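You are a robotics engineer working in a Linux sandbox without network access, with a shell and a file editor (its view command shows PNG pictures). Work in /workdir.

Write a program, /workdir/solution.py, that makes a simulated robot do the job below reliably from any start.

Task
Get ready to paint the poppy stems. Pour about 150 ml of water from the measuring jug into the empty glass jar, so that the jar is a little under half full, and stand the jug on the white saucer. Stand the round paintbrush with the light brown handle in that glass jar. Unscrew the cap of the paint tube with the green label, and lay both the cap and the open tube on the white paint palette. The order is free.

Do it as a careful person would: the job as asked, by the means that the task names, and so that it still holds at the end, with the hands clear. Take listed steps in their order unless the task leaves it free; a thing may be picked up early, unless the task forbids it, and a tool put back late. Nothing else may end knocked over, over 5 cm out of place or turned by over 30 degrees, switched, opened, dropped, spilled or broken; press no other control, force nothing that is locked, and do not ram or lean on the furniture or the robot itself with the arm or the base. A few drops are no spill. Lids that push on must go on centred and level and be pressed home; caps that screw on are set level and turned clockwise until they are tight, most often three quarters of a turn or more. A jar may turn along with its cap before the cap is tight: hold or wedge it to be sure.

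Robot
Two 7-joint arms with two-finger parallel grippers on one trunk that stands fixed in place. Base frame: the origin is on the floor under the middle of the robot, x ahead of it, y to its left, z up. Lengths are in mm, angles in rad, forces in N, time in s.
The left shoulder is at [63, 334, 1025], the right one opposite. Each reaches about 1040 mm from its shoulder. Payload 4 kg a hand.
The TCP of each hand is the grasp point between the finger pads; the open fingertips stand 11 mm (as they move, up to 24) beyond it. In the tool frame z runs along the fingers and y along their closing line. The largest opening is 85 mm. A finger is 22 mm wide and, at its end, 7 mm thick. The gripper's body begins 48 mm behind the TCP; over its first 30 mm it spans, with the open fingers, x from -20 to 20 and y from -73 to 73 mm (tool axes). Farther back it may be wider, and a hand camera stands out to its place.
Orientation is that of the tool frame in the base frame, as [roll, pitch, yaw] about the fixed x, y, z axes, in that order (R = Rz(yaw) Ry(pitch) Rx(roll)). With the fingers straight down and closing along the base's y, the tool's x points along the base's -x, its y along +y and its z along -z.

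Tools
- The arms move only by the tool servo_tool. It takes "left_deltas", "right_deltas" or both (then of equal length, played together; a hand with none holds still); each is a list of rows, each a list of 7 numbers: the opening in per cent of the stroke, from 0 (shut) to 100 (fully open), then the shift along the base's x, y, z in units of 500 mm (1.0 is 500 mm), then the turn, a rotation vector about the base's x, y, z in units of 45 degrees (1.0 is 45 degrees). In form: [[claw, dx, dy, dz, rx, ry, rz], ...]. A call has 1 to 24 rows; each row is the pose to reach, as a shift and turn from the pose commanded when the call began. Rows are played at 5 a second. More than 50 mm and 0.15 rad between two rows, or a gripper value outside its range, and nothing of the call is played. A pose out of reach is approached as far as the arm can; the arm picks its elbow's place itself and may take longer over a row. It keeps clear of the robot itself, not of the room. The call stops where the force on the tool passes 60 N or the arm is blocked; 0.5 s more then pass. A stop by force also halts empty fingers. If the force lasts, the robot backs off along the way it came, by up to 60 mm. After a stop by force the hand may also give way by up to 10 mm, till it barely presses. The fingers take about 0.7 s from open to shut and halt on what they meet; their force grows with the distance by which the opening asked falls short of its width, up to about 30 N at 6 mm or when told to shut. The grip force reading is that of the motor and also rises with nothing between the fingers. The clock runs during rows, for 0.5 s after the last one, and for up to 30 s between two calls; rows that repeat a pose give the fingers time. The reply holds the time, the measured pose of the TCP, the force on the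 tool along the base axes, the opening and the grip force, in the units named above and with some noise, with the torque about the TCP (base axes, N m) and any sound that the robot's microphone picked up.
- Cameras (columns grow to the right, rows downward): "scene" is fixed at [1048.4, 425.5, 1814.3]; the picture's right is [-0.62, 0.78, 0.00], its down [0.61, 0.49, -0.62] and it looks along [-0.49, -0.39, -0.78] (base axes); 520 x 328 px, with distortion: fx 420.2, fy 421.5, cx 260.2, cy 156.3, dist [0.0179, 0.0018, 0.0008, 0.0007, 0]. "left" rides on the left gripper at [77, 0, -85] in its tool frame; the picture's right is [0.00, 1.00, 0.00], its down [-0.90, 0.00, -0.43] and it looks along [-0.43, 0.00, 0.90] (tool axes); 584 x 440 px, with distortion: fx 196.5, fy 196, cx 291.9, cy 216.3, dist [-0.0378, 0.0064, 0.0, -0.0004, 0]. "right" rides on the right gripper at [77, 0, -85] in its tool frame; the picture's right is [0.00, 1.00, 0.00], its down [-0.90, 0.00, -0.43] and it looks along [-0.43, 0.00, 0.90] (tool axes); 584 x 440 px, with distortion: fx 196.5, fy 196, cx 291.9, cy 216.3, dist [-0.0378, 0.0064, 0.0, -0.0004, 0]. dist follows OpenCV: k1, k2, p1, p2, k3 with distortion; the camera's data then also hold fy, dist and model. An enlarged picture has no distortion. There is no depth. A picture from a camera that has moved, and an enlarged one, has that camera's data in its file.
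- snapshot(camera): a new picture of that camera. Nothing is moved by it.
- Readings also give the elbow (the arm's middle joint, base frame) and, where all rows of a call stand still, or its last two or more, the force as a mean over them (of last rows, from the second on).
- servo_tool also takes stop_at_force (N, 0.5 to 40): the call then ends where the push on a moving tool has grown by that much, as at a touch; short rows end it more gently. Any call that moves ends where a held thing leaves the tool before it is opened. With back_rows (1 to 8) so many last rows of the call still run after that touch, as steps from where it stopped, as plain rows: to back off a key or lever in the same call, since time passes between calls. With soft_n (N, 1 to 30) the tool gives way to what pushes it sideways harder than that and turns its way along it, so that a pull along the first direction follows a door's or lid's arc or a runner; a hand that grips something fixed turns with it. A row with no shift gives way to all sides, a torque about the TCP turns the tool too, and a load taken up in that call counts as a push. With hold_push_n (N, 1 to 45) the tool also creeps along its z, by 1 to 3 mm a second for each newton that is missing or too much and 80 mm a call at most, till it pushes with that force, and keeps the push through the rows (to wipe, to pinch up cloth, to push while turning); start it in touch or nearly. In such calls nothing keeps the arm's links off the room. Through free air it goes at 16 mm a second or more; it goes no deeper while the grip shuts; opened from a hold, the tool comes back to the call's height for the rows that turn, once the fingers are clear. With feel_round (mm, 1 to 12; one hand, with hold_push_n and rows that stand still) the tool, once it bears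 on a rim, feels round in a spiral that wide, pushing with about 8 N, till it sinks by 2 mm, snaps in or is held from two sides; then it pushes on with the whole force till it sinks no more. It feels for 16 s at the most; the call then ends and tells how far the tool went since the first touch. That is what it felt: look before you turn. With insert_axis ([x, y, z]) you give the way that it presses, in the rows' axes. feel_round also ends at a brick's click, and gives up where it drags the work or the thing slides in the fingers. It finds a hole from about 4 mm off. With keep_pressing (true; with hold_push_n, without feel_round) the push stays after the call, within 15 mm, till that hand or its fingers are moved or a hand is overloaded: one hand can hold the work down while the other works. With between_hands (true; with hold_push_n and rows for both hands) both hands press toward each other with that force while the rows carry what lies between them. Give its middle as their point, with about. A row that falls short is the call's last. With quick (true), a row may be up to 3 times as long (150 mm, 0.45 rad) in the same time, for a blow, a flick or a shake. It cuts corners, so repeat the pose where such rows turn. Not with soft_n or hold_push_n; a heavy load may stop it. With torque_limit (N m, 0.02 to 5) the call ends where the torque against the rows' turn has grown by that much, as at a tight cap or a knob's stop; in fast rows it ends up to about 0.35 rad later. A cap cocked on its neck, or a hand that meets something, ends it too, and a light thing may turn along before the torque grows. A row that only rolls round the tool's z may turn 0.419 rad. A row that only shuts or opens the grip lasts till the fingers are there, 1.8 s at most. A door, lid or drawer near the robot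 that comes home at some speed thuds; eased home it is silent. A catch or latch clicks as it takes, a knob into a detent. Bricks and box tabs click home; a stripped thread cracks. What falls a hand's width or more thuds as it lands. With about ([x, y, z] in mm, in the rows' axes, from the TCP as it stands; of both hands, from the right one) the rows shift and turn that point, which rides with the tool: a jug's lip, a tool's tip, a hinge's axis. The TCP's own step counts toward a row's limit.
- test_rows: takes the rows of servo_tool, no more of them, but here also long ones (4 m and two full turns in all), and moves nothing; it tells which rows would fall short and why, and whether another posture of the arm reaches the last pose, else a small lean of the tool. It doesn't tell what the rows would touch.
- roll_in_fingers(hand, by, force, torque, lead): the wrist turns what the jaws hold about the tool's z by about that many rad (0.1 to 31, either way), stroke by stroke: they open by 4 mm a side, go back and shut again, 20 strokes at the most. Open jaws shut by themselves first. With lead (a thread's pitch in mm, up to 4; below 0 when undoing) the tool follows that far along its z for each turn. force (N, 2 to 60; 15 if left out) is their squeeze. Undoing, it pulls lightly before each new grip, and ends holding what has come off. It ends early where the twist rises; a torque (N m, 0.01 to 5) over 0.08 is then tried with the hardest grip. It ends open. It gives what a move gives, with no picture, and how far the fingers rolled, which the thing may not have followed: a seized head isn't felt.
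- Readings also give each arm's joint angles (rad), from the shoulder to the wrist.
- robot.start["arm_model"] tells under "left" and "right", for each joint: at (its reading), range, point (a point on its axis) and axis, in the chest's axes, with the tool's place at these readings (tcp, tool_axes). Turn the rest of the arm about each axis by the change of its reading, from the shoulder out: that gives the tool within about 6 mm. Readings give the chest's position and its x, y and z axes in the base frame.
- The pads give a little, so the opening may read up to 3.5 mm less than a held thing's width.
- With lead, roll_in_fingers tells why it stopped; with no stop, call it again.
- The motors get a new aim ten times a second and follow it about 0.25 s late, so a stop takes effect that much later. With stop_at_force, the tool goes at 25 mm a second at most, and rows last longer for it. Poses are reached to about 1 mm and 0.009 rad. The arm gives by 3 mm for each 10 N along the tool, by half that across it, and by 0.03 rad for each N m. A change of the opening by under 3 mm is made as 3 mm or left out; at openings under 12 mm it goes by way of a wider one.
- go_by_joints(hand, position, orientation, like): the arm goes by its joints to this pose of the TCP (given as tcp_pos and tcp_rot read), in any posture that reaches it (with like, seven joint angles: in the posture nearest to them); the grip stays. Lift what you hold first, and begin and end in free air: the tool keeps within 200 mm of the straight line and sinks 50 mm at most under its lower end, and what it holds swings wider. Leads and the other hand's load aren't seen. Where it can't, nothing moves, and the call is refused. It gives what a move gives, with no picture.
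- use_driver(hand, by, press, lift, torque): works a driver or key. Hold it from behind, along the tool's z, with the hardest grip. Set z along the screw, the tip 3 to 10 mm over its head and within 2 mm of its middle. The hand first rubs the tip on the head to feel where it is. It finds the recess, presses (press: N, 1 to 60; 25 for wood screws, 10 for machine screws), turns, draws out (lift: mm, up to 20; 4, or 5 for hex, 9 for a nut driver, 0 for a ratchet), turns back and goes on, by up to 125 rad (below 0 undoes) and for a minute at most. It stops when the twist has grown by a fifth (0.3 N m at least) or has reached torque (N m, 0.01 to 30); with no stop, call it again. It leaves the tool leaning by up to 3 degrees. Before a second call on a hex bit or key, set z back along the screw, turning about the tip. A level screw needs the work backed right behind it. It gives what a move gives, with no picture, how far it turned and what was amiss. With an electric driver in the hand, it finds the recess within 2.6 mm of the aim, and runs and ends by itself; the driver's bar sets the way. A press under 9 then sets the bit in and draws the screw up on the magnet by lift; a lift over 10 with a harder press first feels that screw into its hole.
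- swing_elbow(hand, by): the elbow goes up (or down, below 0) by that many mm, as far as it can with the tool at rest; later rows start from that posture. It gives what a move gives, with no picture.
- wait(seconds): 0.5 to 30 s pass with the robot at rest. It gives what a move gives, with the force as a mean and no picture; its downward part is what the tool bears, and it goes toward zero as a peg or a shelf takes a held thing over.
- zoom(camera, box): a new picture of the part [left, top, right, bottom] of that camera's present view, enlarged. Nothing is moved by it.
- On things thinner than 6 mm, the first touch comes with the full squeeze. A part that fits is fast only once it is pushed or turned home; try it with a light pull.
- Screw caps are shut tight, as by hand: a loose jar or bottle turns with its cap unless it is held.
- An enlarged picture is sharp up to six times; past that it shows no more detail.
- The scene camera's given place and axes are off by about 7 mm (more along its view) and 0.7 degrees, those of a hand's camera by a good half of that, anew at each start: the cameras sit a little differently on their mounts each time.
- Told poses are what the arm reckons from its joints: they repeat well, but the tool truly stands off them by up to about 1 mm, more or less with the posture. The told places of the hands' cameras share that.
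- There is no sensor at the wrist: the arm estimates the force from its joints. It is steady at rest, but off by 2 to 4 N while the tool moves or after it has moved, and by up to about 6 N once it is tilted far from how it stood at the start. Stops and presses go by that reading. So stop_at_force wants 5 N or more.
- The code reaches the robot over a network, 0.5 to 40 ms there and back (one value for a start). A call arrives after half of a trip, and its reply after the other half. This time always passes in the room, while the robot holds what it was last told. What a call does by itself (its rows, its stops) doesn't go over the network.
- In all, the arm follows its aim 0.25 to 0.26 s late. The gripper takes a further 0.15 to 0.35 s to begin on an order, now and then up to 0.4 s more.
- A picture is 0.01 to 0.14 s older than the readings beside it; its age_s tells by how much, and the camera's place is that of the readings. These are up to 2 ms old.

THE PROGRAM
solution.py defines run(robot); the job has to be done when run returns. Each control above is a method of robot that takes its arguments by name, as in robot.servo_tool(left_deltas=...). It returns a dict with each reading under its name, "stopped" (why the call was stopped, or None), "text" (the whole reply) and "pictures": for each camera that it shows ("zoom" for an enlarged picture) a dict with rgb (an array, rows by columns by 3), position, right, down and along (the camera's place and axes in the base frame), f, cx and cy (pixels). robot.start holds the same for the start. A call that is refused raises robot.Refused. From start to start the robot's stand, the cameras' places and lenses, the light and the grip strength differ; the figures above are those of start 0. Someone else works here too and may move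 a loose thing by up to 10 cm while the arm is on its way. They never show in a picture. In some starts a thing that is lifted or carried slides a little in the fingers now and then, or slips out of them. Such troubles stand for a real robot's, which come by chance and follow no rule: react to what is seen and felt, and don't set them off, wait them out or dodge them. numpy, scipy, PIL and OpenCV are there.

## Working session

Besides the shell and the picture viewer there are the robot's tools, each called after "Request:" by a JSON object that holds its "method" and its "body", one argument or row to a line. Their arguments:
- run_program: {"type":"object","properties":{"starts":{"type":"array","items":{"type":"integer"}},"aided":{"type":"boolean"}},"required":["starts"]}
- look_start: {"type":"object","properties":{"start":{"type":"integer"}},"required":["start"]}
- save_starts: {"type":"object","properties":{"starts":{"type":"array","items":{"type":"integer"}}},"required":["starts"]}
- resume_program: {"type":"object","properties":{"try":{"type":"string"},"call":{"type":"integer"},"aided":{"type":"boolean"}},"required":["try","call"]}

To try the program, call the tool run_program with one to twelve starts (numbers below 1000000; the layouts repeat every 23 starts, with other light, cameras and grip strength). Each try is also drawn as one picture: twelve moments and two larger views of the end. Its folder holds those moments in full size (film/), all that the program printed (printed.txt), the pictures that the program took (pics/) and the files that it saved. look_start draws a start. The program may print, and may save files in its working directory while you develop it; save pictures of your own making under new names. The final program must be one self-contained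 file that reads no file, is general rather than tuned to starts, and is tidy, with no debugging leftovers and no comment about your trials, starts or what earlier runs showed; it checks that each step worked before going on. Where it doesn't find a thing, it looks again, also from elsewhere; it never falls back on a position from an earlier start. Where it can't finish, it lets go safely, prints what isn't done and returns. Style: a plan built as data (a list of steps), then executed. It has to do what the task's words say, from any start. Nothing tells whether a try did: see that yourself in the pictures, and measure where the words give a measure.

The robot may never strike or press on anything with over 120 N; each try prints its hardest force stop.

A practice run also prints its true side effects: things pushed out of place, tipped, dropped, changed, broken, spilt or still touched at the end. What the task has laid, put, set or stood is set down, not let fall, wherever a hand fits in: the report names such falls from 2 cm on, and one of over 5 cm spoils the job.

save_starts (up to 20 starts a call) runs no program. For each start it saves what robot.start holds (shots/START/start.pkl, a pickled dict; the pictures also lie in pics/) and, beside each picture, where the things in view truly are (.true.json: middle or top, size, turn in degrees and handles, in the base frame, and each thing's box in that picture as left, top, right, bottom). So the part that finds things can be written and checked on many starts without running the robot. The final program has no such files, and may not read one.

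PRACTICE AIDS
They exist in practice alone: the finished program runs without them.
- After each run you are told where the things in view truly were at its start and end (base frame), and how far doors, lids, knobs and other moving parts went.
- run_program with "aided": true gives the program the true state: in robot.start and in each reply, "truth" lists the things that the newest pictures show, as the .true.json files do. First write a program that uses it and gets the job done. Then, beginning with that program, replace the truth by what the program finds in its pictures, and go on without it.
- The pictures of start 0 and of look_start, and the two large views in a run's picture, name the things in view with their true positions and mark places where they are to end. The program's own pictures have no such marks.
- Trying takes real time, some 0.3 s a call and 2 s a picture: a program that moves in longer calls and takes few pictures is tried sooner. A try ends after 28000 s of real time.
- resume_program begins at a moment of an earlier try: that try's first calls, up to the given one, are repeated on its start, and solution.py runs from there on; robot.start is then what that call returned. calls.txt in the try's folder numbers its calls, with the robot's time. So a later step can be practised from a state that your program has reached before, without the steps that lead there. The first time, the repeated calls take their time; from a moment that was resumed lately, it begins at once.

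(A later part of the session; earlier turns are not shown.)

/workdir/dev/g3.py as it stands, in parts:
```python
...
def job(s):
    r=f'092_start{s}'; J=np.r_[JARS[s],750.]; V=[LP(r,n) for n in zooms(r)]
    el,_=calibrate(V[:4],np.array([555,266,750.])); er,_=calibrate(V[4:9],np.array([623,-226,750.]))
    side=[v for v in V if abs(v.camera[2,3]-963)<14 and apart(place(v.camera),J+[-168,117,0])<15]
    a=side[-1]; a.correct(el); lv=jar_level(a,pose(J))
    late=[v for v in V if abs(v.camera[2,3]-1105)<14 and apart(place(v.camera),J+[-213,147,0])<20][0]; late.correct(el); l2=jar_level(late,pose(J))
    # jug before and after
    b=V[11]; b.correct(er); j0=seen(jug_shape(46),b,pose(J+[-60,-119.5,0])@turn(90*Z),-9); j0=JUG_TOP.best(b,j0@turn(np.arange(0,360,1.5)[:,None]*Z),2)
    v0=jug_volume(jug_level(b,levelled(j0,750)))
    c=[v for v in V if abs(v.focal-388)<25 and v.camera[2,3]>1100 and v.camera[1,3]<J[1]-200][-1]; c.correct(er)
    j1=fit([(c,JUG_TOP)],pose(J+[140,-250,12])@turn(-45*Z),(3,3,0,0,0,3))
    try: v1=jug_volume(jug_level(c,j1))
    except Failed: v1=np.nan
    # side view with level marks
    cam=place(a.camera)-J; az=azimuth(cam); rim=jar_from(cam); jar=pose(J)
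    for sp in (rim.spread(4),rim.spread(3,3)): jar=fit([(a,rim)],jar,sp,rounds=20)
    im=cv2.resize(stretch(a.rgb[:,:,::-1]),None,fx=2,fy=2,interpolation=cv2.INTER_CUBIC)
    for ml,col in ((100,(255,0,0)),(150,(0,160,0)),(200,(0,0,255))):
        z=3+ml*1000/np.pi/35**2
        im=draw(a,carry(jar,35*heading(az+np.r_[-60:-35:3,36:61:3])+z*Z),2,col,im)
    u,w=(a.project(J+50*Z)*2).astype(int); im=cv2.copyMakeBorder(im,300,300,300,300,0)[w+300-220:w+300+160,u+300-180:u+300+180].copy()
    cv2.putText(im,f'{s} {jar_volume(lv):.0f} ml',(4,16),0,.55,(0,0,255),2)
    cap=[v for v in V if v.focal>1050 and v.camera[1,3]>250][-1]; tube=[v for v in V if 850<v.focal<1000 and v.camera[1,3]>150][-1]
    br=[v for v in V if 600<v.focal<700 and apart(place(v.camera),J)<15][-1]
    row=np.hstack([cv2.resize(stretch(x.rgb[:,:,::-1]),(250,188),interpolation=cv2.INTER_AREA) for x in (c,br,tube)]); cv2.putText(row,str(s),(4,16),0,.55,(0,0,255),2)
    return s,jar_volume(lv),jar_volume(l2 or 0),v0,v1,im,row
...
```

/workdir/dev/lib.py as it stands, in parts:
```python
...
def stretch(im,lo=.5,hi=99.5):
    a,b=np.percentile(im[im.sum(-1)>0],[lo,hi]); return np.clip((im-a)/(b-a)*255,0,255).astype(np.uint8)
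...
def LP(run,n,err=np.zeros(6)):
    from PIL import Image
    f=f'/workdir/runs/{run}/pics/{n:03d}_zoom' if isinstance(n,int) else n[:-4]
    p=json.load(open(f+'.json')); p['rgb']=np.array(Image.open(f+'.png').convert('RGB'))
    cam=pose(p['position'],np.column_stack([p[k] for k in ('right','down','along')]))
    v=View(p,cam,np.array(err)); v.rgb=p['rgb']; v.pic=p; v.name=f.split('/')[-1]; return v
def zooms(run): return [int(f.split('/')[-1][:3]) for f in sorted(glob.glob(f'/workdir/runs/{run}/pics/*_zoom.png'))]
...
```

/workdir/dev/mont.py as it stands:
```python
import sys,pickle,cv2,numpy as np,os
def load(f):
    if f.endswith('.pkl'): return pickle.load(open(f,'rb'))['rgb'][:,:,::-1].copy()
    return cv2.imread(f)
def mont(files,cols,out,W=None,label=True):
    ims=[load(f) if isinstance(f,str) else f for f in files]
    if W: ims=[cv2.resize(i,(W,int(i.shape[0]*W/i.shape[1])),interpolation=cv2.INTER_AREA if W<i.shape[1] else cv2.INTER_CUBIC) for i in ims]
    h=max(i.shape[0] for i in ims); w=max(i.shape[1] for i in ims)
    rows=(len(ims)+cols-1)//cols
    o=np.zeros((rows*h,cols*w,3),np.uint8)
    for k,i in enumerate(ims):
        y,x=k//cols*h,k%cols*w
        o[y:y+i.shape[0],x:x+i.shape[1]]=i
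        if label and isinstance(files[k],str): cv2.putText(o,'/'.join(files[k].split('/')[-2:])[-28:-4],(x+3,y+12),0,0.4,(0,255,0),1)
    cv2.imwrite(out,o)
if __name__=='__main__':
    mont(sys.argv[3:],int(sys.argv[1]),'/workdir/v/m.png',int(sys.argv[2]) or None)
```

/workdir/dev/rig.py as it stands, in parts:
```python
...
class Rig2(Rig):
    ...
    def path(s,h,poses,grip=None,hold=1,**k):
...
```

Request:
{"method": "run_program", "body": {
  "starts": [820023,950036,960037,970038,980039,990040,150041,160042,170043,180044,190045,200046]
}}

```text
start 820023: the program ran to its end; ended at 529 s after 219 calls; force stops 0; side effects: none; picture: runs/094_start820023/film.png
truly, at the start (base frame, mm): measuring jug middle [530.0, -345.0, 822.0], turned -90.0 degrees; glass jar middle [590.0, -210.0, 802.0], turned -90.0 degrees; saucer middle [730.0, -460.0, 760.0], turned -90.0 degrees; round paintbrush middle [528.0, -76.0, 769.0], turned 168.0 degrees; sap green paint tube middle [461.0, -193.0, 757.0], turned 1.0 degrees; paint palette middle [467.0, 316.0, 765.0], turned -84.0 degrees; poppy page middle [539.0, 19.0, 765.0], turned to -0.0 degrees (shut 0.0, open 160.0); sketchbook middle [533.0, 30.0, 761.0], turned -61.0 degrees; violet paint tube middle [712.0, 125.0, 760.0], turned 6.0 degrees; terracotta water pot middle [695.0, 230.0, 795.0], turned -90.0 degrees; mauve paint tube middle [748.0, 105.0, 767.0], turned -51.0 degrees; cobalt blue paint tube middle [739.0, 128.0, 765.0], turned -41.0 degrees; orange paint tube middle [737.0, 55.0, 754.0], turned -82.0 degrees; tube cap middle [754.0, 83.0, 760.0], turned 97.0 degrees; lemon yellow paint tube middle [752.0, 44.0, 757.0], turned -80.0 degrees; wooden paint box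 middle [749.0, 124.0, 765.0], turned -84.0 degrees
truly, at the end (base frame, mm): measuring jug middle [721.0, -448.0, 834.0], turned 134.0 degrees; glass jar middle [590.0, -210.0, 802.0], turned -90.0 degrees; saucer middle [730.0, -459.0, 760.0], turned -92.0 degrees; round paintbrush middle [594.0, -201.0, 825.0], turned -34.0 degrees; sap green paint tube middle [524.0, 257.0, 768.0], turned -40.0 degrees; paint palette middle [467.0, 316.0, 765.0], turned -84.0 degrees; tube cap middle [522.0, 354.0, 766.0], turned 90.0 degrees; palette lid middle [466.0, 312.0, 754.0], turned -84.0 degrees; pencil sketch middle [514.0, 591.0, 750.0], its own corners [[397.0, 730.0, 751.0], [422.0, 434.0, 750.0], [631.0, 452.0, 750.0], [606.0, 748.0, 750.0]], 100% lying open; poppy study card middle [700.0, -280.0, 750.0], turned -86.0 degrees
truly, parts that move: poppy page turns from 0 (shut) to 160 (open) degrees: -0 at the start, -0 to -0 on the way, -0 at the end; brass hook turns from 0 (shut) to 80 (open) degrees: 80 at the start, 80 to 80 on the way, 80 at the end; bamboo slats turns from 62 (shut) to 0 (open) degrees: 62.3 at the start, 62.3 to 62.3 on the way, 62.3 at the end; bamboo slats turns from 30 (shut) to 0 (open) degrees: 2.3 at the start, 2.3 to 2.3 on the way, 2.3 at the end; bamboo slats turns from 115 (shut) to 0 (open) degrees: 115.5 at the start, 115.5 to 115.5 on the way, 115.5 at the end; bamboo slats turns from 30 (shut) to 0 (open) degrees: -0 at the start, -0 to -0 on the way, -0 at the end; bamboo slats turns from 30 (shut) to 0 (open) degrees: 0 at the start, 0 to 0 on the way, 0 at the end; bamboo slats turns from 115 (shut) to 0 (open) degrees: 115.5 at the start, 115.5 to 115.5 on the way, 115.5 at the end
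All done.

start 950036: the program ran to its end; ended at 513 s after 200 calls; force stops 0; side effects: none; picture: runs/094_start950036/film.png
truly, at the start (base frame, mm): measuring jug middle [530.0, -295.0, 822.0], turned -90.0 degrees; glass jar middle [590.0, -160.0, 802.0], turned -90.0 degrees; saucer middle [730.0, -410.0, 760.0], turned -90.0 degrees; round paintbrush middle [528.0, -26.0, 769.0], turned 168.0 degrees; sap green paint tube middle [461.0, -143.0, 757.0], turned 1.0 degrees; paint palette middle [467.0, 366.0, 765.0], turned -84.0 degrees; tube cap middle [460.0, -104.0, 759.0], turned 1.0 degrees; poppy page middle [539.0, 69.0, 765.0], turned to -0.0 degrees (shut 0.0, open 160.0); sketchbook middle [533.0, 80.0, 761.0], turned -61.0 degrees
truly, at the end (base frame, mm): measuring jug middle [719.0, -401.0, 834.0], turned 135.0 degrees; glass jar middle [590.0, -160.0, 802.0], turned -90.0 degrees; saucer middle [730.0, -411.0, 760.0], turned -90.0 degrees; round paintbrush middle [594.0, -151.0, 825.0], turned -31.0 degrees; sap green paint tube middle [526.0, 305.0, 768.0], turned -36.0 degrees; paint palette middle [467.0, 366.0, 765.0], turned -84.0 degrees; tube cap middle [520.0, 399.0, 766.0], turned 94.0 degrees; palette lid middle [466.0, 362.0, 754.0], turned -84.0 degrees; pencil sketch middle [514.0, 641.0, 750.0], its own corners [[397.0, 780.0, 751.0], [422.0, 484.0, 750.0], [631.0, 502.0, 750.0], [606.0, 798.0, 750.0]], 100% lying open; terracotta water pot middle [695.0, 280.0, 795.0], turned -90.0 degrees
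truly, parts that move: poppy page turns from 0 (shut) to 160 (open) degrees: -0 at the start, -0 to -0 on the way, -0 at the end; wooden paint box lid turns from 0 (shut) to 112 (open) degrees: 112 at the start, 112 to 112 on the way, 112 at the end; bamboo slats turns from 62 (shut) to 0 (open) degrees: 62.3 at the start, 62.3 to 62.3 on the way, 62.3 at the end; bamboo slats turns from 115 (shut) to 0 (open) degrees: 115.5 at the start, 115.5 to 115.5 on the way, 115.5 at the end; bamboo slats turns from 30 (shut) to 0 (open) degrees: 2.3 at the start, 2.3 to 2.3 on the way, 2.3 at the end; bamboo slats turns from 30 (shut) to 0 (open) degrees: -0 at the start, -0 to -0 on the way, -0 at the end; bamboo slats turns from 115 (shut) to 0 (open) degrees: 115.5 at the start, 115.5 to 115.5 on the way, 115.5 at the end; bamboo slats turns from 30 (shut) to 0 (open) degrees: 0 at the start, 0 to 0 on the way, 0 at the end
All done.

start 960037: the program ran to its end; ended at 518 s after 202 calls; force stops 0; side effects: none; picture: runs/094_start960037/film.png
truly, at the start (base frame, mm): measuring jug middle [530.0, -295.0, 822.0], turned -90.0 degrees; glass jar middle [590.0, -160.0, 802.0], turned -90.0 degrees; saucer middle [730.0, -410.0, 760.0], turned -90.0 degrees; round paintbrush middle [528.0, -26.0, 769.0], turned 168.0 degrees; sap green paint tube middle [461.0, -143.0, 757.0], turned 1.0 degrees; paint palette middle [467.0, 366.0, 765.0], turned -84.0 degrees; poppy page middle [539.0, 69.0, 765.0], turned to -0.0 degrees (shut 0.0, open 160.0); sketchbook middle [533.0, 80.0, 761.0], turned -61.0 degrees; tube cap middle [460.0, -104.0, 759.0], turned 1.0 degrees
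truly, at the end (base frame, mm): measuring jug middle [719.0, -401.0, 834.0], turned 135.0 degrees; glass jar middle [590.0, -160.0, 802.0], turned -90.0 degrees; saucer middle [730.0, -411.0, 760.0], turned -90.0 degrees; round paintbrush middle [594.0, -151.0, 825.0], turned -32.0 degrees; sap green paint tube middle [527.0, 304.0, 768.0], turned -36.0 degrees; paint palette middle [467.0, 366.0, 765.0], turned -84.0 degrees; tube cap middle [523.0, 402.0, 766.0], turned 90.0 degrees; palette lid middle [466.0, 362.0, 754.0], turned -84.0 degrees; pencil sketch middle [514.0, 641.0, 750.0], its own corners [[397.0, 780.0, 751.0], [422.0, 484.0, 750.0], [631.0, 502.0, 750.0], [606.0, 798.0, 750.0]], 100% lying open; terracotta water pot middle [695.0, 280.0, 795.0], turned -90.0 degrees
truly, parts that move: poppy page turns from 0 (shut) to 160 (open) degrees: -0 at the start, -0 to -0 on the way, -0 at the end; brass hook turns from 0 (shut) to 80 (open) degrees: 80 at the start, 80 to 80 on the way, 80 at the end; bamboo slats turns from 62 (shut) to 0 (open) degrees: 62.3 at the start, 62.3 to 62.3 on the way, 62.3 at the end; bamboo slats turns from 115 (shut) to 0 (open) degrees: 115.5 at the start, 115.5 to 115.5 on the way, 115.5 at the end; bamboo slats turns from 30 (shut) to 0 (open) degrees: 2.3 at the start, 2.3 to 2.3 on the way, 2.3 at the end; bamboo slats turns from 30 (shut) to 0 (open) degrees: -0 at the start, -0 to -0 on the way, -0 at the end; bamboo slats turns from 30 (shut) to 0 (open) degrees: 0 at the start, 0 to 0 on the way, 0 at the end; bamboo slats turns from 34 (shut) to 0 (open) degrees: 33.7 at the start, 33.7 to 33.7 on the way, 33.7 at the end
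All done.

start 970038: the program ran to its end; ended at 516 s after 202 calls; force stops 0; side effects: none; picture: runs/094_start970038/film.png
truly, at the start (base frame, mm): measuring jug middle [530.0, -295.0, 822.0], turned -90.0 degrees; glass jar middle [590.0, -160.0, 802.0], turned -90.0 degrees; saucer middle [730.0, -410.0, 760.0], turned -90.0 degrees; round paintbrush middle [528.0, -26.0, 769.0], turned 168.0 degrees; sap green paint tube middle [461.0, -143.0, 757.0], turned 1.0 degrees; paint palette middle [467.0, 366.0, 765.0], turned -84.0 degrees; poppy page middle [539.0, 69.0, 765.0], turned to -0.0 degrees (shut 0.0, open 160.0); sketchbook middle [533.0, 80.0, 761.0], turned -61.0 degrees; tube cap middle [460.0, -104.0, 759.0], turned 1.0 degrees
truly, at the end (base frame, mm): measuring jug middle [719.0, -400.0, 834.0], turned 134.0 degrees; glass jar middle [590.0, -160.0, 802.0], turned -90.0 degrees; saucer middle [730.0, -410.0, 760.0], turned -90.0 degrees; round paintbrush middle [594.0, -151.0, 825.0], turned -36.0 degrees; sap green paint tube middle [525.0, 302.0, 768.0], turned -36.0 degrees; paint palette middle [467.0, 366.0, 765.0], turned -84.0 degrees; tube cap middle [518.0, 401.0, 766.0], turned 90.0 degrees; palette lid middle [466.0, 362.0, 754.0], turned -84.0 degrees; pencil sketch middle [514.0, 641.0, 750.0], its own corners [[397.0, 780.0, 751.0], [422.0, 484.0, 750.0], [631.0, 502.0, 750.0], [606.0, 798.0, 750.0]], 100% lying open; terracotta water pot middle [695.0, 280.0, 795.0], turned -90.0 degrees
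truly, parts that move: poppy page turns from 0 (shut) to 160 (open) degrees: -0 at the start, -0 to -0 on the way, -0 at the end; wooden paint box lid turns from 0 (shut) to 112 (open) degrees: 112 at the start, 112 to 112 on the way, 112 at the end; bamboo slats turns from 62 (shut) to 0 (open) degrees: 62.3 at the start, 62.3 to 62.3 on the way, 62.3 at the end; bamboo slats turns from 115 (shut) to 0 (open) degrees: 115.5 at the start, 115.5 to 115.5 on the way, 115.5 at the end; bamboo slats turns from 30 (shut) to 0 (open) degrees: 2.3 at the start, 2.3 to 2.3 on the way, 2.3 at the end; bamboo slats turns from 30 (shut) to 0 (open) degrees: -0 at the start, -0 to -0 on the way, -0 at the end; bamboo slats turns from 30 (shut) to 0 (open) degrees: 0 at the start, 0 to 0 on the way, 0 at the end
All done.

start 980039: the program ran to its end; ended at 511 s after 202 calls; force stops 0; side effects: none; picture: runs/094_start980039/film.png
truly, at the start (base frame, mm): measuring jug middle [580.0, -295.0, 822.0], turned -90.0 degrees; glass jar middle [640.0, -160.0, 802.0], turned -90.0 degrees; saucer middle [780.0, -410.0, 760.0], turned -90.0 degrees; round paintbrush middle [578.0, -26.0, 769.0], turned 168.0 degrees; sap green paint tube middle [511.0, -143.0, 757.0], turned 1.0 degrees; paint palette middle [517.0, 366.0, 765.0], turned -84.0 degrees; tube cap middle [510.0, -104.0, 759.0], turned 1.0 degrees
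truly, at the end (base frame, mm): measuring jug middle [769.0, -401.0, 834.0], turned 134.0 degrees; glass jar middle [640.0, -160.0, 802.0], turned -90.0 degrees; saucer middle [779.0, -410.0, 760.0], turned -89.0 degrees; round paintbrush middle [644.0, -152.0, 825.0], turned -35.0 degrees; sap green paint tube middle [578.0, 306.0, 768.0], turned -39.0 degrees; paint palette middle [517.0, 366.0, 765.0], turned -84.0 degrees; palette lid middle [516.0, 362.0, 754.0], turned -84.0 degrees; tube cap middle [574.0, 404.0, 766.0], turned 90.0 degrees; pencil sketch middle [564.0, 641.0, 750.0], its own corners [[447.0, 780.0, 751.0], [472.0, 484.0, 750.0], [681.0, 502.0, 750.0], [656.0, 798.0, 750.0]], 100% lying open
truly, parts that move: poppy page turns from 0 (shut) to 160 (open) degrees: -0 at the start, -0 to -0 on the way, -0 at the end; bamboo slats turns from 115 (shut) to 0 (open) degrees: 115.5 at the start, 115.5 to 115.5 on the way, 115.5 at the end; bamboo slats turns from 62 (shut) to 0 (open) degrees: 62.3 at the start, 62.3 to 62.3 on the way, 62.3 at the end; bamboo slats turns from 30 (shut) to 0 (open) degrees: -0 at the start, -0 to -0 on the way, -0 at the end; bamboo slats turns from 30 (shut) to 0 (open) degrees: 2.3 at the start, 2.3 to 2.3 on the way, 2.3 at the end; bamboo slats turns from 30 (shut) to 0 (open) degrees: 0 at the start, 0 to 0 on the way, 0 at the end
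All done.

start 990040: the program ran to its end; ended at 521 s after 206 calls; force stops 0; side effects: none; picture: runs/094_start990040/film.png
truly, at the start (base frame, mm): measuring jug middle [530.0, -295.0, 822.0], turned -90.0 degrees; glass jar middle [590.0, -160.0, 802.0], turned -90.0 degrees; saucer middle [730.0, -410.0, 760.0], turned -90.0 degrees; round paintbrush middle [528.0, -26.0, 769.0], turned 168.0 degrees; sap green paint tube middle [461.0, -143.0, 757.0], turned 1.0 degrees; paint palette middle [467.0, 366.0, 765.0], turned -84.0 degrees; tube cap middle [460.0, -104.0, 759.0], turned 1.0 degrees
truly, at the end (base frame, mm): measuring jug middle [720.0, -400.0, 834.0], turned 133.0 degrees; glass jar middle [590.0, -160.0, 802.0], turned -90.0 degrees; saucer middle [730.0, -410.0, 760.0], turned -91.0 degrees; round paintbrush middle [594.0, -151.0, 825.0], turned -33.0 degrees; sap green paint tube middle [523.0, 304.0, 768.0], turned -37.0 degrees; paint palette middle [467.0, 366.0, 765.0], turned -84.0 degrees; tube cap middle [520.0, 402.0, 766.0], turned 90.0 degrees; palette lid middle [466.0, 362.0, 754.0], turned -84.0 degrees; pencil sketch middle [514.0, 641.0, 750.0], its own corners [[397.0, 780.0, 751.0], [422.0, 484.0, 750.0], [631.0, 502.0, 750.0], [606.0, 798.0, 750.0]], 100% lying open; terracotta water pot middle [695.0, 280.0, 795.0], turned -90.0 degrees
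truly, parts that move: brass hook turns from 0 (shut) to 80 (open) degrees: 80 at the start, 80 to 80 on the way, 80 at the end; poppy page turns from 0 (shut) to 160 (open) degrees: -0 at the start, -0 to -0 on the way, -0 at the end; bamboo slats turns from 62 (shut) to 0 (open) degrees: 62.3 at the start, 62.3 to 62.3 on the way, 62.3 at the end; bamboo slats turns from 115 (shut) to 0 (open) degrees: 115.5 at the start, 115.5 to 115.5 on the way, 115.5 at the end; bamboo slats turns from 30 (shut) to 0 (open) degrees: 2.3 at the start, 2.3 to 2.3 on the way, 2.3 at the end; bamboo slats turns from 30 (shut) to 0 (open) degrees: -0 at the start, -0 to -0 on the way, -0 at the end; bamboo slats turns from 62 (shut) to 0 (open) degrees: 62.3 at the start, 62.3 to 62.3 on the way, 62.3 at the end; bamboo slats turns from 115 (shut) to 0 (open) degrees: 115.5 at the start, 115.5 to 115.5 on the way, 115.5 at the end
All done.

start 150041: the program ran to its end; ended at 517 s after 207 calls; force stops 0; side effects: none; picture: runs/094_start150041/film.png
truly, at the start (base frame, mm): measuring jug middle [530.0, -345.0, 822.0], turned -90.0 degrees; glass jar middle [590.0, -210.0, 802.0], turned -90.0 degrees; saucer middle [730.0, -460.0, 760.0], turned -90.0 degrees; round paintbrush middle [528.0, -76.0, 769.0], turned 168.0 degrees; sap green paint tube middle [461.0, -193.0, 757.0], turned 1.0 degrees; paint palette middle [467.0, 316.0, 765.0], turned -84.0 degrees; poppy page middle [539.0, 19.0, 765.0], turned to -0.0 degrees (shut 0.0, open 160.0); sketchbook middle [533.0, 30.0, 761.0], turned -61.0 degrees; tube cap middle [460.0, -154.0, 759.0], turned 1.0 degrees; palette lid middle [466.0, 312.0, 754.0], turned -84.0 degrees; terracotta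 water pot middle [695.0, 230.0, 795.0], turned -90.0 degrees; violet paint tube middle [712.0, 125.0, 760.0], turned 6.0 degrees
truly, at the end (base frame, mm): measuring jug middle [718.0, -450.0, 834.0], turned 135.0 degrees; glass jar middle [590.0, -210.0, 802.0], turned -90.0 degrees; saucer middle [729.0, -460.0, 760.0], turned -90.0 degrees; round paintbrush middle [594.0, -201.0, 825.0], turned -36.0 degrees; sap green paint tube middle [525.0, 253.0, 768.0], turned -40.0 degrees; paint palette middle [467.0, 316.0, 765.0], turned -84.0 degrees; tube cap middle [523.0, 351.0, 766.0], turned 90.0 degrees; palette lid middle [466.0, 312.0, 754.0], turned -84.0 degrees; pencil sketch middle [514.0, 591.0, 750.0], its own corners [[397.0, 730.0, 751.0], [422.0, 434.0, 750.0], [631.0, 452.0, 750.0], [606.0, 748.0, 750.0]], 100% lying open; poppy study card middle [700.0, -280.0, 750.0], turned -86.0 degrees
truly, parts that move: poppy page turns from 0 (shut) to 160 (open) degrees: -0 at the start, -0 to -0 on the way, -0 at the end; wooden paint box lid turns from 0 (shut) to 112 (open) degrees: 112 at the start, 112 to 112 on the way, 112 at the end; bamboo slats turns from 62 (shut) to 0 (open) degrees: 62.3 at the start, 62.3 to 62.3 on the way, 62.3 at the end; bamboo slats turns from 30 (shut) to 0 (open) degrees: 2.3 at the start, 2.3 to 2.3 on the way, 2.3 at the end; bamboo slats turns from 115 (shut) to 0 (open) degrees: 115.5 at the start, 115.5 to 115.5 on the way, 115.5 at the end; bamboo slats turns from 30 (shut) to 0 (open) degrees: -0 at the start, -0 to -0 on the way, -0 at the end; bamboo slats turns from 30 (shut) to 0 (open) degrees: 0 at the start, 0 to 0 on the way, 0 at the end; bamboo slats turns from 115 (shut) to 0 (open) degrees: 115.5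 at the start, 115.5 to 115.5 on the way, 115.5 at the end
All done.

start 160042: the program ran to its end; ended at 509 s after 200 calls; force stops 0; side effects: none; picture: runs/094_start160042/film.png
truly, at the start (base frame, mm): measuring jug middle [530.0, -295.0, 822.0], turned -90.0 degrees; glass jar middle [590.0, -160.0, 802.0], turned -90.0 degrees; saucer middle [730.0, -410.0, 760.0], turned -90.0 degrees; round paintbrush middle [528.0, -26.0, 769.0], turned 168.0 degrees; sap green paint tube middle [461.0, -143.0, 757.0], turned 1.0 degrees; paint palette middle [467.0, 366.0, 765.0], turned -84.0 degrees; poppy page middle [539.0, 69.0, 765.0], turned to -0.0 degrees (shut 0.0, open 160.0); sketchbook middle [533.0, 80.0, 761.0], turned -61.0 degrees; tube cap middle [460.0, -104.0, 759.0], turned 1.0 degrees
truly, at the end (base frame, mm): measuring jug middle [719.0, -400.0, 834.0], turned 134.0 degrees; glass jar middle [590.0, -160.0, 802.0], turned -90.0 degrees; saucer middle [729.0, -410.0, 760.0], turned -90.0 degrees; round paintbrush middle [594.0, -151.0, 825.0], turned -33.0 degrees; sap green paint tube middle [526.0, 305.0, 768.0], turned -36.0 degrees; paint palette middle [467.0, 366.0, 765.0], turned -84.0 degrees; tube cap middle [523.0, 401.0, 766.0], turned 90.0 degrees; palette lid middle [466.0, 362.0, 754.0], turned -84.0 degrees; pencil sketch middle [514.0, 641.0, 750.0], its own corners [[397.0, 780.0, 751.0], [422.0, 484.0, 750.0], [631.0, 502.0, 750.0], [606.0, 798.0, 750.0]], 100% lying open; terracotta water pot middle [695.0, 280.0, 795.0], turned -90.0 degrees
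truly, parts that move: poppy page turns from 0 (shut) to 160 (open) degrees: -0 at the start, -0 to -0 on the way, -0 at the end; brass hook turns from 0 (shut) to 80 (open) degrees: 80 at the start, 80 to 80 on the way, 80 at the end; bamboo slats turns from 62 (shut) to 0 (open) degrees: 62.3 at the start, 62.3 to 62.3 on the way, 62.3 at the end; bamboo slats turns from 115 (shut) to 0 (open) degrees: 115.5 at the start, 115.5 to 115.5 on the way, 115.5 at the end; bamboo slats turns from 30 (shut) to 0 (open) degrees: 2.3 at the start, 2.3 to 2.3 on the way, 2.3 at the end; bamboo slats turns from 30 (shut) to 0 (open) degrees: -0 at the start, -0 to -0 on the way, -0 at the end; bamboo slats turns from 30 (shut) to 0 (open) degrees: 0 at the start, 0 to 0 on the way, 0 at the end; bamboo slats turns from 34 (shut) to 0 (open) degrees: 33.7 at the start, 33.7 to 33.7 on the way, 33.7 at the end
All done.

start 170043: the program ran to its end; ended at 513 s after 202 calls; force stops 0; side effects: none; picture: runs/094_start170043/film.png
truly, at the start (base frame, mm): measuring jug middle [530.0, -345.0, 822.0], turned -90.0 degrees; glass jar middle [590.0, -210.0, 802.0], turned -90.0 degrees; saucer middle [730.0, -460.0, 760.0], turned -90.0 degrees; round paintbrush middle [528.0, -76.0, 769.0], turned 168.0 degrees; sap green paint tube middle [461.0, -193.0, 757.0], turned 1.0 degrees; paint palette middle [467.0, 316.0, 765.0], turned -84.0 degrees; poppy page middle [539.0, 19.0, 765.0], turned to -0.0 degrees (shut 0.0, open 160.0); sketchbook middle [533.0, 30.0, 761.0], turned -61.0 degrees; tube cap middle [460.0, -154.0, 759.0], turned 1.0 degrees
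truly, at the end (base frame, mm): measuring jug middle [719.0, -450.0, 834.0], turned 134.0 degrees; glass jar middle [590.0, -210.0, 802.0], turned -90.0 degrees; saucer middle [729.0, -460.0, 760.0], turned -90.0 degrees; round paintbrush middle [594.0, -201.0, 825.0], turned -35.0 degrees; sap green paint tube middle [525.0, 257.0, 768.0], turned -38.0 degrees; paint palette middle [467.0, 316.0, 765.0], turned -84.0 degrees; tube cap middle [521.0, 353.0, 766.0], turned 90.0 degrees; palette lid middle [466.0, 312.0, 754.0], turned -84.0 degrees; pencil sketch middle [514.0, 591.0, 750.0], its own corners [[397.0, 730.0, 751.0], [422.0, 434.0, 750.0], [631.0, 452.0, 750.0], [606.0, 748.0, 750.0]], 100% lying open; poppy study card middle [700.0, -280.0, 750.0], turned -86.0 degrees
truly, parts that move: poppy page turns from 0 (shut) to 160 (open) degrees: -0 at the start, -0 to -0 on the way, -0 at the end; bamboo slats turns from 115 (shut) to 0 (open) degrees: 115.5 at the start, 115.5 to 115.5 on the way, 115.5 at the end; bamboo slats turns from 62 (shut) to 0 (open) degrees: 62.3 at the start, 62.3 to 62.3 on the way, 62.3 at the end; bamboo slats turns from 30 (shut) to 0 (open) degrees: 2.3 at the start, 2.3 to 2.3 on the way, 2.3 at the end; bamboo slats turns from 62 (shut) to 0 (open) degrees: 62.3 at the start, 62.3 to 62.3 on the way, 62.3 at the end; bamboo slats turns from 30 (shut) to 0 (open) degrees: -0 at the start, -0 to -0 on the way, -0 at the end; bamboo slats turns from 115 (shut) to 0 (open) degrees: 115.5 at the start, 115.5 to 115.5 on the way, 115.5 at the end; bamboo slats turns from 30 (shut) to 0 (open) degrees: 0 at the start, 0 to 0 on the way, 0 at the end
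All done.

start 180044: the program ran to its end; ended at 506 s after 199 calls; force stops 0; side effects: none; picture: runs/094_start180044/film.png
truly, at the start (base frame, mm): measuring jug middle [580.0, -295.0, 822.0], turned -90.0 degrees; glass jar middle [640.0, -160.0, 802.0], turned -90.0 degrees; saucer middle [780.0, -410.0, 760.0], turned -90.0 degrees; round paintbrush middle [578.0, -26.0, 769.0], turned 168.0 degrees; sap green paint tube middle [511.0, -143.0, 757.0], turned 1.0 degrees; paint palette middle [517.0, 366.0, 765.0], turned -84.0 degrees; poppy page middle [589.0, 69.0, 765.0], turned to -0.0 degrees (shut 0.0, open 160.0); sketchbook middle [583.0, 80.0, 761.0], turned -61.0 degrees; palette lid middle [516.0, 362.0, 754.0], turned -84.0 degrees; tube cap middle [510.0, -104.0, 759.0], turned 1.0 degrees
truly, at the end (base frame, mm): measuring jug middle [768.0, -400.0, 834.0], turned 143.0 degrees; glass jar middle [640.0, -160.0, 802.0], turned -90.0 degrees; saucer middle [779.0, -410.0, 760.0], turned -90.0 degrees; round paintbrush middle [644.0, -152.0, 825.0], turned -31.0 degrees; sap green paint tube middle [578.0, 309.0, 768.0], turned -40.0 degrees; paint palette middle [517.0, 366.0, 765.0], turned -84.0 degrees; tube cap middle [570.0, 401.0, 766.0], turned 94.0 degrees; palette lid middle [516.0, 362.0, 754.0], turned -84.0 degrees; pencil sketch middle [564.0, 641.0, 750.0], its own corners [[447.0, 780.0, 751.0], [472.0, 484.0, 750.0], [681.0, 502.0, 750.0], [656.0, 798.0, 750.0]], 100% lying open
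truly, parts that move: poppy page turns from 0 (shut) to 160 (open) degrees: -0 at the start, -0 to -0 on the way, -0 at the end; bamboo slats turns from 115 (shut) to 0 (open) degrees: 115.5 at the start, 115.5 to 115.5 on the way, 115.5 at the end; bamboo slats turns from 62 (shut) to 0 (open) degrees: 62.3 at the start, 62.3 to 62.3 on the way, 62.3 at the end; bamboo slats turns from 30 (shut) to 0 (open) degrees: -0 at the start, -0 to -0 on the way, -0 at the end; bamboo slats turns from 115 (shut) to 0 (open) degrees: 115.5 at the start, 115.5 to 115.5 on the way, 115.5 at the end; bamboo slats turns from 30 (shut) to 0 (open) degrees: 2.3 at the start, 2.3 to 2.3 on the way, 2.3 at the end; bamboo slats turns from 30 (shut) to 0 (open) degrees: 0 at the start, 0 to 0 on the way, 0 at the end
All done.

start 190045: the program ran to its end; ended at 517 s after 206 calls; force stops 0; side effects: none; picture: runs/094_start190045/film.png
truly, at the start (base frame, mm): measuring jug middle [530.0, -295.0, 822.0], turned -90.0 degrees; glass jar middle [590.0, -160.0, 802.0], turned -90.0 degrees; saucer middle [730.0, -410.0, 760.0], turned -90.0 degrees; round paintbrush middle [528.0, -26.0, 769.0], turned 168.0 degrees; sap green paint tube middle [461.0, -143.0, 757.0], turned 1.0 degrees; paint palette middle [467.0, 366.0, 765.0], turned -84.0 degrees; tube cap middle [460.0, -104.0, 759.0], turned 1.0 degrees
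truly, at the end (base frame, mm): measuring jug middle [719.0, -400.0, 834.0], turned 134.0 degrees; glass jar middle [590.0, -160.0, 802.0], turned -90.0 degrees; saucer middle [730.0, -410.0, 760.0], turned -90.0 degrees; round paintbrush middle [594.0, -151.0, 825.0], turned -31.0 degrees; sap green paint tube middle [528.0, 305.0, 768.0], turned -37.0 degrees; paint palette middle [467.0, 366.0, 765.0], turned -84.0 degrees; tube cap middle [523.0, 404.0, 766.0], turned 88.0 degrees; palette lid middle [466.0, 362.0, 754.0], turned -84.0 degrees; pencil sketch middle [514.0, 641.0, 750.0], its own corners [[397.0, 780.0, 751.0], [422.0, 484.0, 750.0], [631.0, 502.0, 750.0], [606.0, 798.0, 750.0]], 100% lying open; terracotta water pot middle [695.0, 280.0, 795.0], turned -90.0 degrees
truly, parts that move: poppy page turns from 0 (shut) to 160 (open) degrees: -0 at the start, -0 to -0 on the way, -0 at the end; wooden paint box lid turns from 0 (shut) to 112 (open) degrees: 112 at the start, 112 to 112 on the way, 112 at the end; bamboo slats turns from 62 (shut) to 0 (open) degrees: 62.3 at the start, 62.3 to 62.3 on the way, 62.3 at the end; bamboo slats turns from 115 (shut) to 0 (open) degrees: 115.5 at the start, 115.5 to 115.5 on the way, 115.5 at the end; bamboo slats turns from 30 (shut) to 0 (open) degrees: 2.3 at the start, 2.3 to 2.3 on the way, 2.3 at the end; bamboo slats turns from 30 (shut) to 0 (open) degrees: -0 at the start, -0 to -0 on the way, -0 at the end; bamboo slats turns from 115 (shut) to 0 (open) degrees: 115.5 at the start, 115.5 to 115.5 on the way, 115.5 at the end; bamboo slats turns from 30 (shut) to 0 (open) degrees: 0 at the start, 0 to 0 on the way, 0 at the end
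All done.

start 200046: the program ran to its end; ended at 510 s after 200 calls; force stops 0; side effects: none; picture: runs/094_start200046/film.png
truly, at the start (base frame, mm): measuring jug middle [530.0, -295.0, 822.0], turned -90.0 degrees; glass jar middle [590.0, -160.0, 802.0], turned -90.0 degrees; saucer middle [730.0, -410.0, 760.0], turned -90.0 degrees; round paintbrush middle [528.0, -26.0, 769.0], turned 168.0 degrees; sap green paint tube middle [461.0, -143.0, 757.0], turned 1.0 degrees; paint palette middle [467.0, 366.0, 765.0], turned -84.0 degrees; poppy page middle [539.0, 69.0, 765.0], turned to -0.0 degrees (shut 0.0, open 160.0); sketchbook middle [533.0, 80.0, 761.0], turned -61.0 degrees; tube cap middle [460.0, -104.0, 759.0], turned 1.0 degrees; violet paint tube middle [712.0, 175.0, 760.0], turned 6.0 degrees
truly, at the end (base frame, mm): measuring jug middle [719.0, -399.0, 834.0], turned 133.0 degrees; glass jar middle [590.0, -160.0, 802.0], turned -90.0 degrees; saucer middle [730.0, -410.0, 760.0], turned -90.0 degrees; round paintbrush middle [594.0, -151.0, 825.0], turned -33.0 degrees; sap green paint tube middle [525.0, 306.0, 768.0], turned -35.0 degrees; paint palette middle [467.0, 366.0, 765.0], turned -84.0 degrees; tube cap middle [521.0, 403.0, 766.0], turned 90.0 degrees; palette lid middle [466.0, 362.0, 754.0], turned -84.0 degrees; pencil sketch middle [514.0, 641.0, 750.0], its own corners [[397.0, 780.0, 751.0], [422.0, 484.0, 750.0], [631.0, 502.0, 750.0], [606.0, 798.0, 750.0]], 100% lying open; terracotta water pot middle [695.0, 280.0, 795.0], turned -90.0 degrees
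truly, parts that move: poppy page turns from 0 (shut) to 160 (open) degrees: -0 at the start, -0 to -0 on the way, -0 at the end; bamboo slats turns from 62 (shut) to 0 (open) degrees: 62.3 at the start, 62.3 to 62.3 on the way, 62.3 at the end; bamboo slats turns from 115 (shut) to 0 (open) degrees: 115.5 at the start, 115.5 to 115.5 on the way, 115.5 at the end; bamboo slats turns from 30 (shut) to 0 (open) degrees: 2.3 at the start, 2.3 to 2.3 on the way, 2.3 at the end; bamboo slats turns from 30 (shut) to 0 (open) degrees: -0 at the start, -0 to -0 on the way, -0 at the end; bamboo slats turns from 62 (shut) to 0 (open) degrees: 62.3 at the start, 62.3 to 62.3 on the way, 62.3 at the end; bamboo slats turns from 30 (shut) to 0 (open) degrees: 0 at the start, 0 to 0 on the way, 0 at the end; bamboo slats turns from 34 (shut) to 0 (open) degrees: 33.7 at the start, 33.7 to 33.7 on the way, 33.7 at the end
All done.
```

```bash
cd /workdir && sed -e 's/092_start/094_start/' -e 's/^JARS=.*/JARS={820023:(590,-210),950036:(590,-160),960037:(590,-160),970038:(590,-160),980039:(640,-160),990040:(590,-160),150041:(590,-210),160042:(590,-160),170043:(590,-210),180044:(640,-160),190045:(590,-160),200046:(590,-160)}/' dev/g3.py > dev/g7.py && python3 dev/g7.py; cmp solution.py dev/final_v5.py && cmp solution.py runs/094_start200046/solution.py && echo "solution.py is the tested file"
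```

```text
820023 jar 156, later 152; jug 358 -> 190 = 168
950036 jar 148, later 144; jug 361 -> 202 = 160
960037 jar 150, later 146; jug 358 -> 190 = 168
970038 jar 150, later 146; jug 354 -> 191 = 163
980039 jar 146, later 142; jug 364 -> 199 = 165
990040 jar 146, later 144; jug 346 -> 188 = 158
150041 jar 148, later 142; jug 368 -> 205 = 163
160042 jar 148, later 144; jug 360 -> 194 = 166
170043 jar 146, later 142; jug 360 -> 201 = 159
180044 jar 154, later 150; jug 350 -> 177 = 173
190045 jar 144, later 140; jug 367 -> 201 = 165
200046 jar 150, later 146; jug 354 -> 185 = 169
solution.py is the tested file
```

View /workdir/v/m.png

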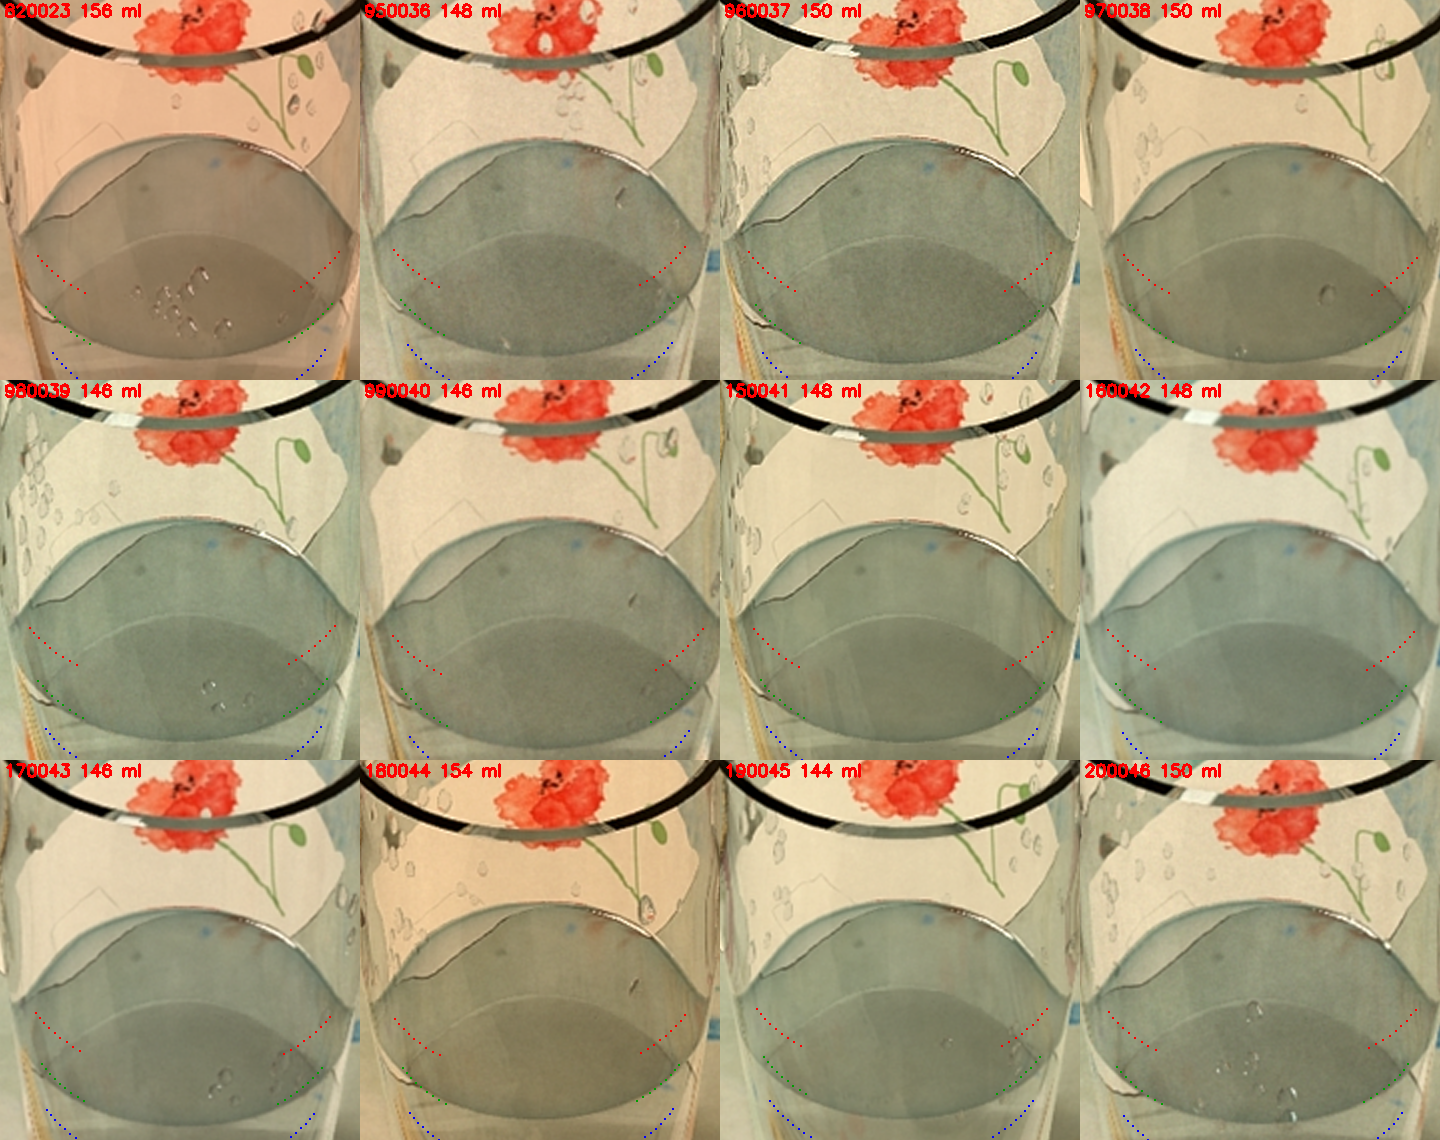

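View /workdir/v/m2.png

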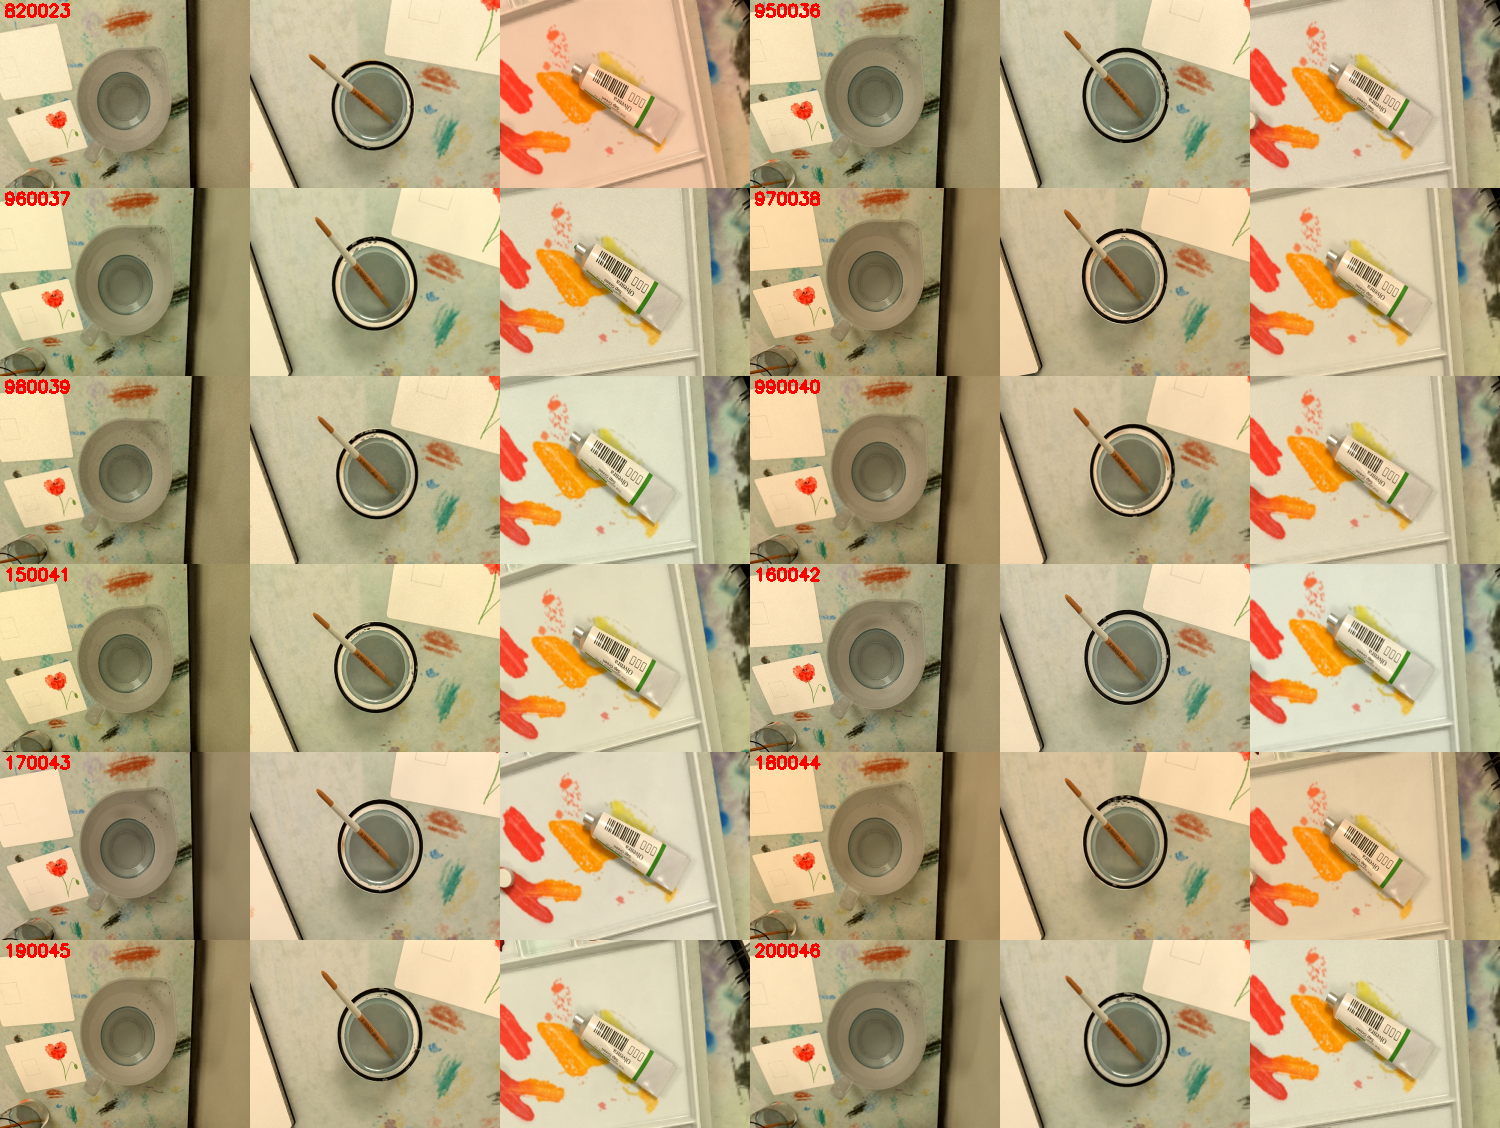

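```bash
cd /workdir && python3 - <<'E'
import sys; sys.path.insert(0,'dev')
from lib import *
ims=[]
for d in sorted(glob.glob('runs/094_start*')):
    r=d[5:]; V=[LP(r,n) for n in zooms(r)[-4:]]
    t=[v for v in V if 850<v.focal<1000][-1]
    im=cv2.resize(stretch(t.rgb[:,:,::-1])[100:250,120:270],(250,250),interpolation=cv2.INTER_CUBIC); cv2.putText(im,r[9:],(4,16),0,.55,(0,0,255),2); ims.append(im)
cv2.imwrite('v/m.png',np.vstack([np.hstack(ims[:6]),np.hstack(ims[6:])]))
E
```

```text
(no output)
```

View /workdir/v/m.png

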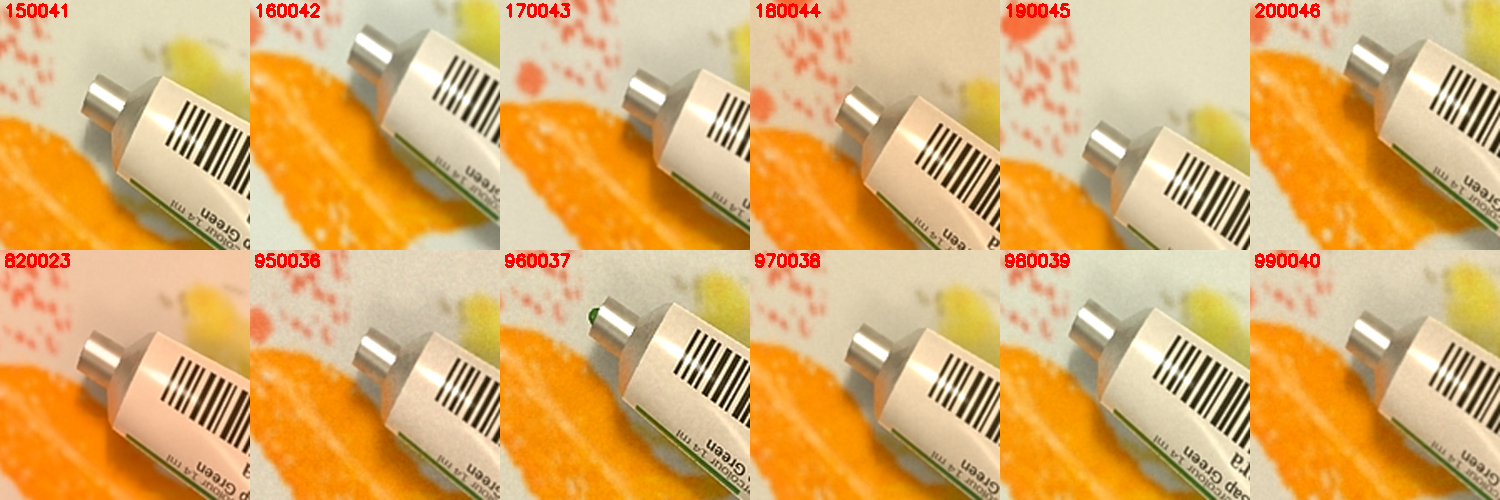

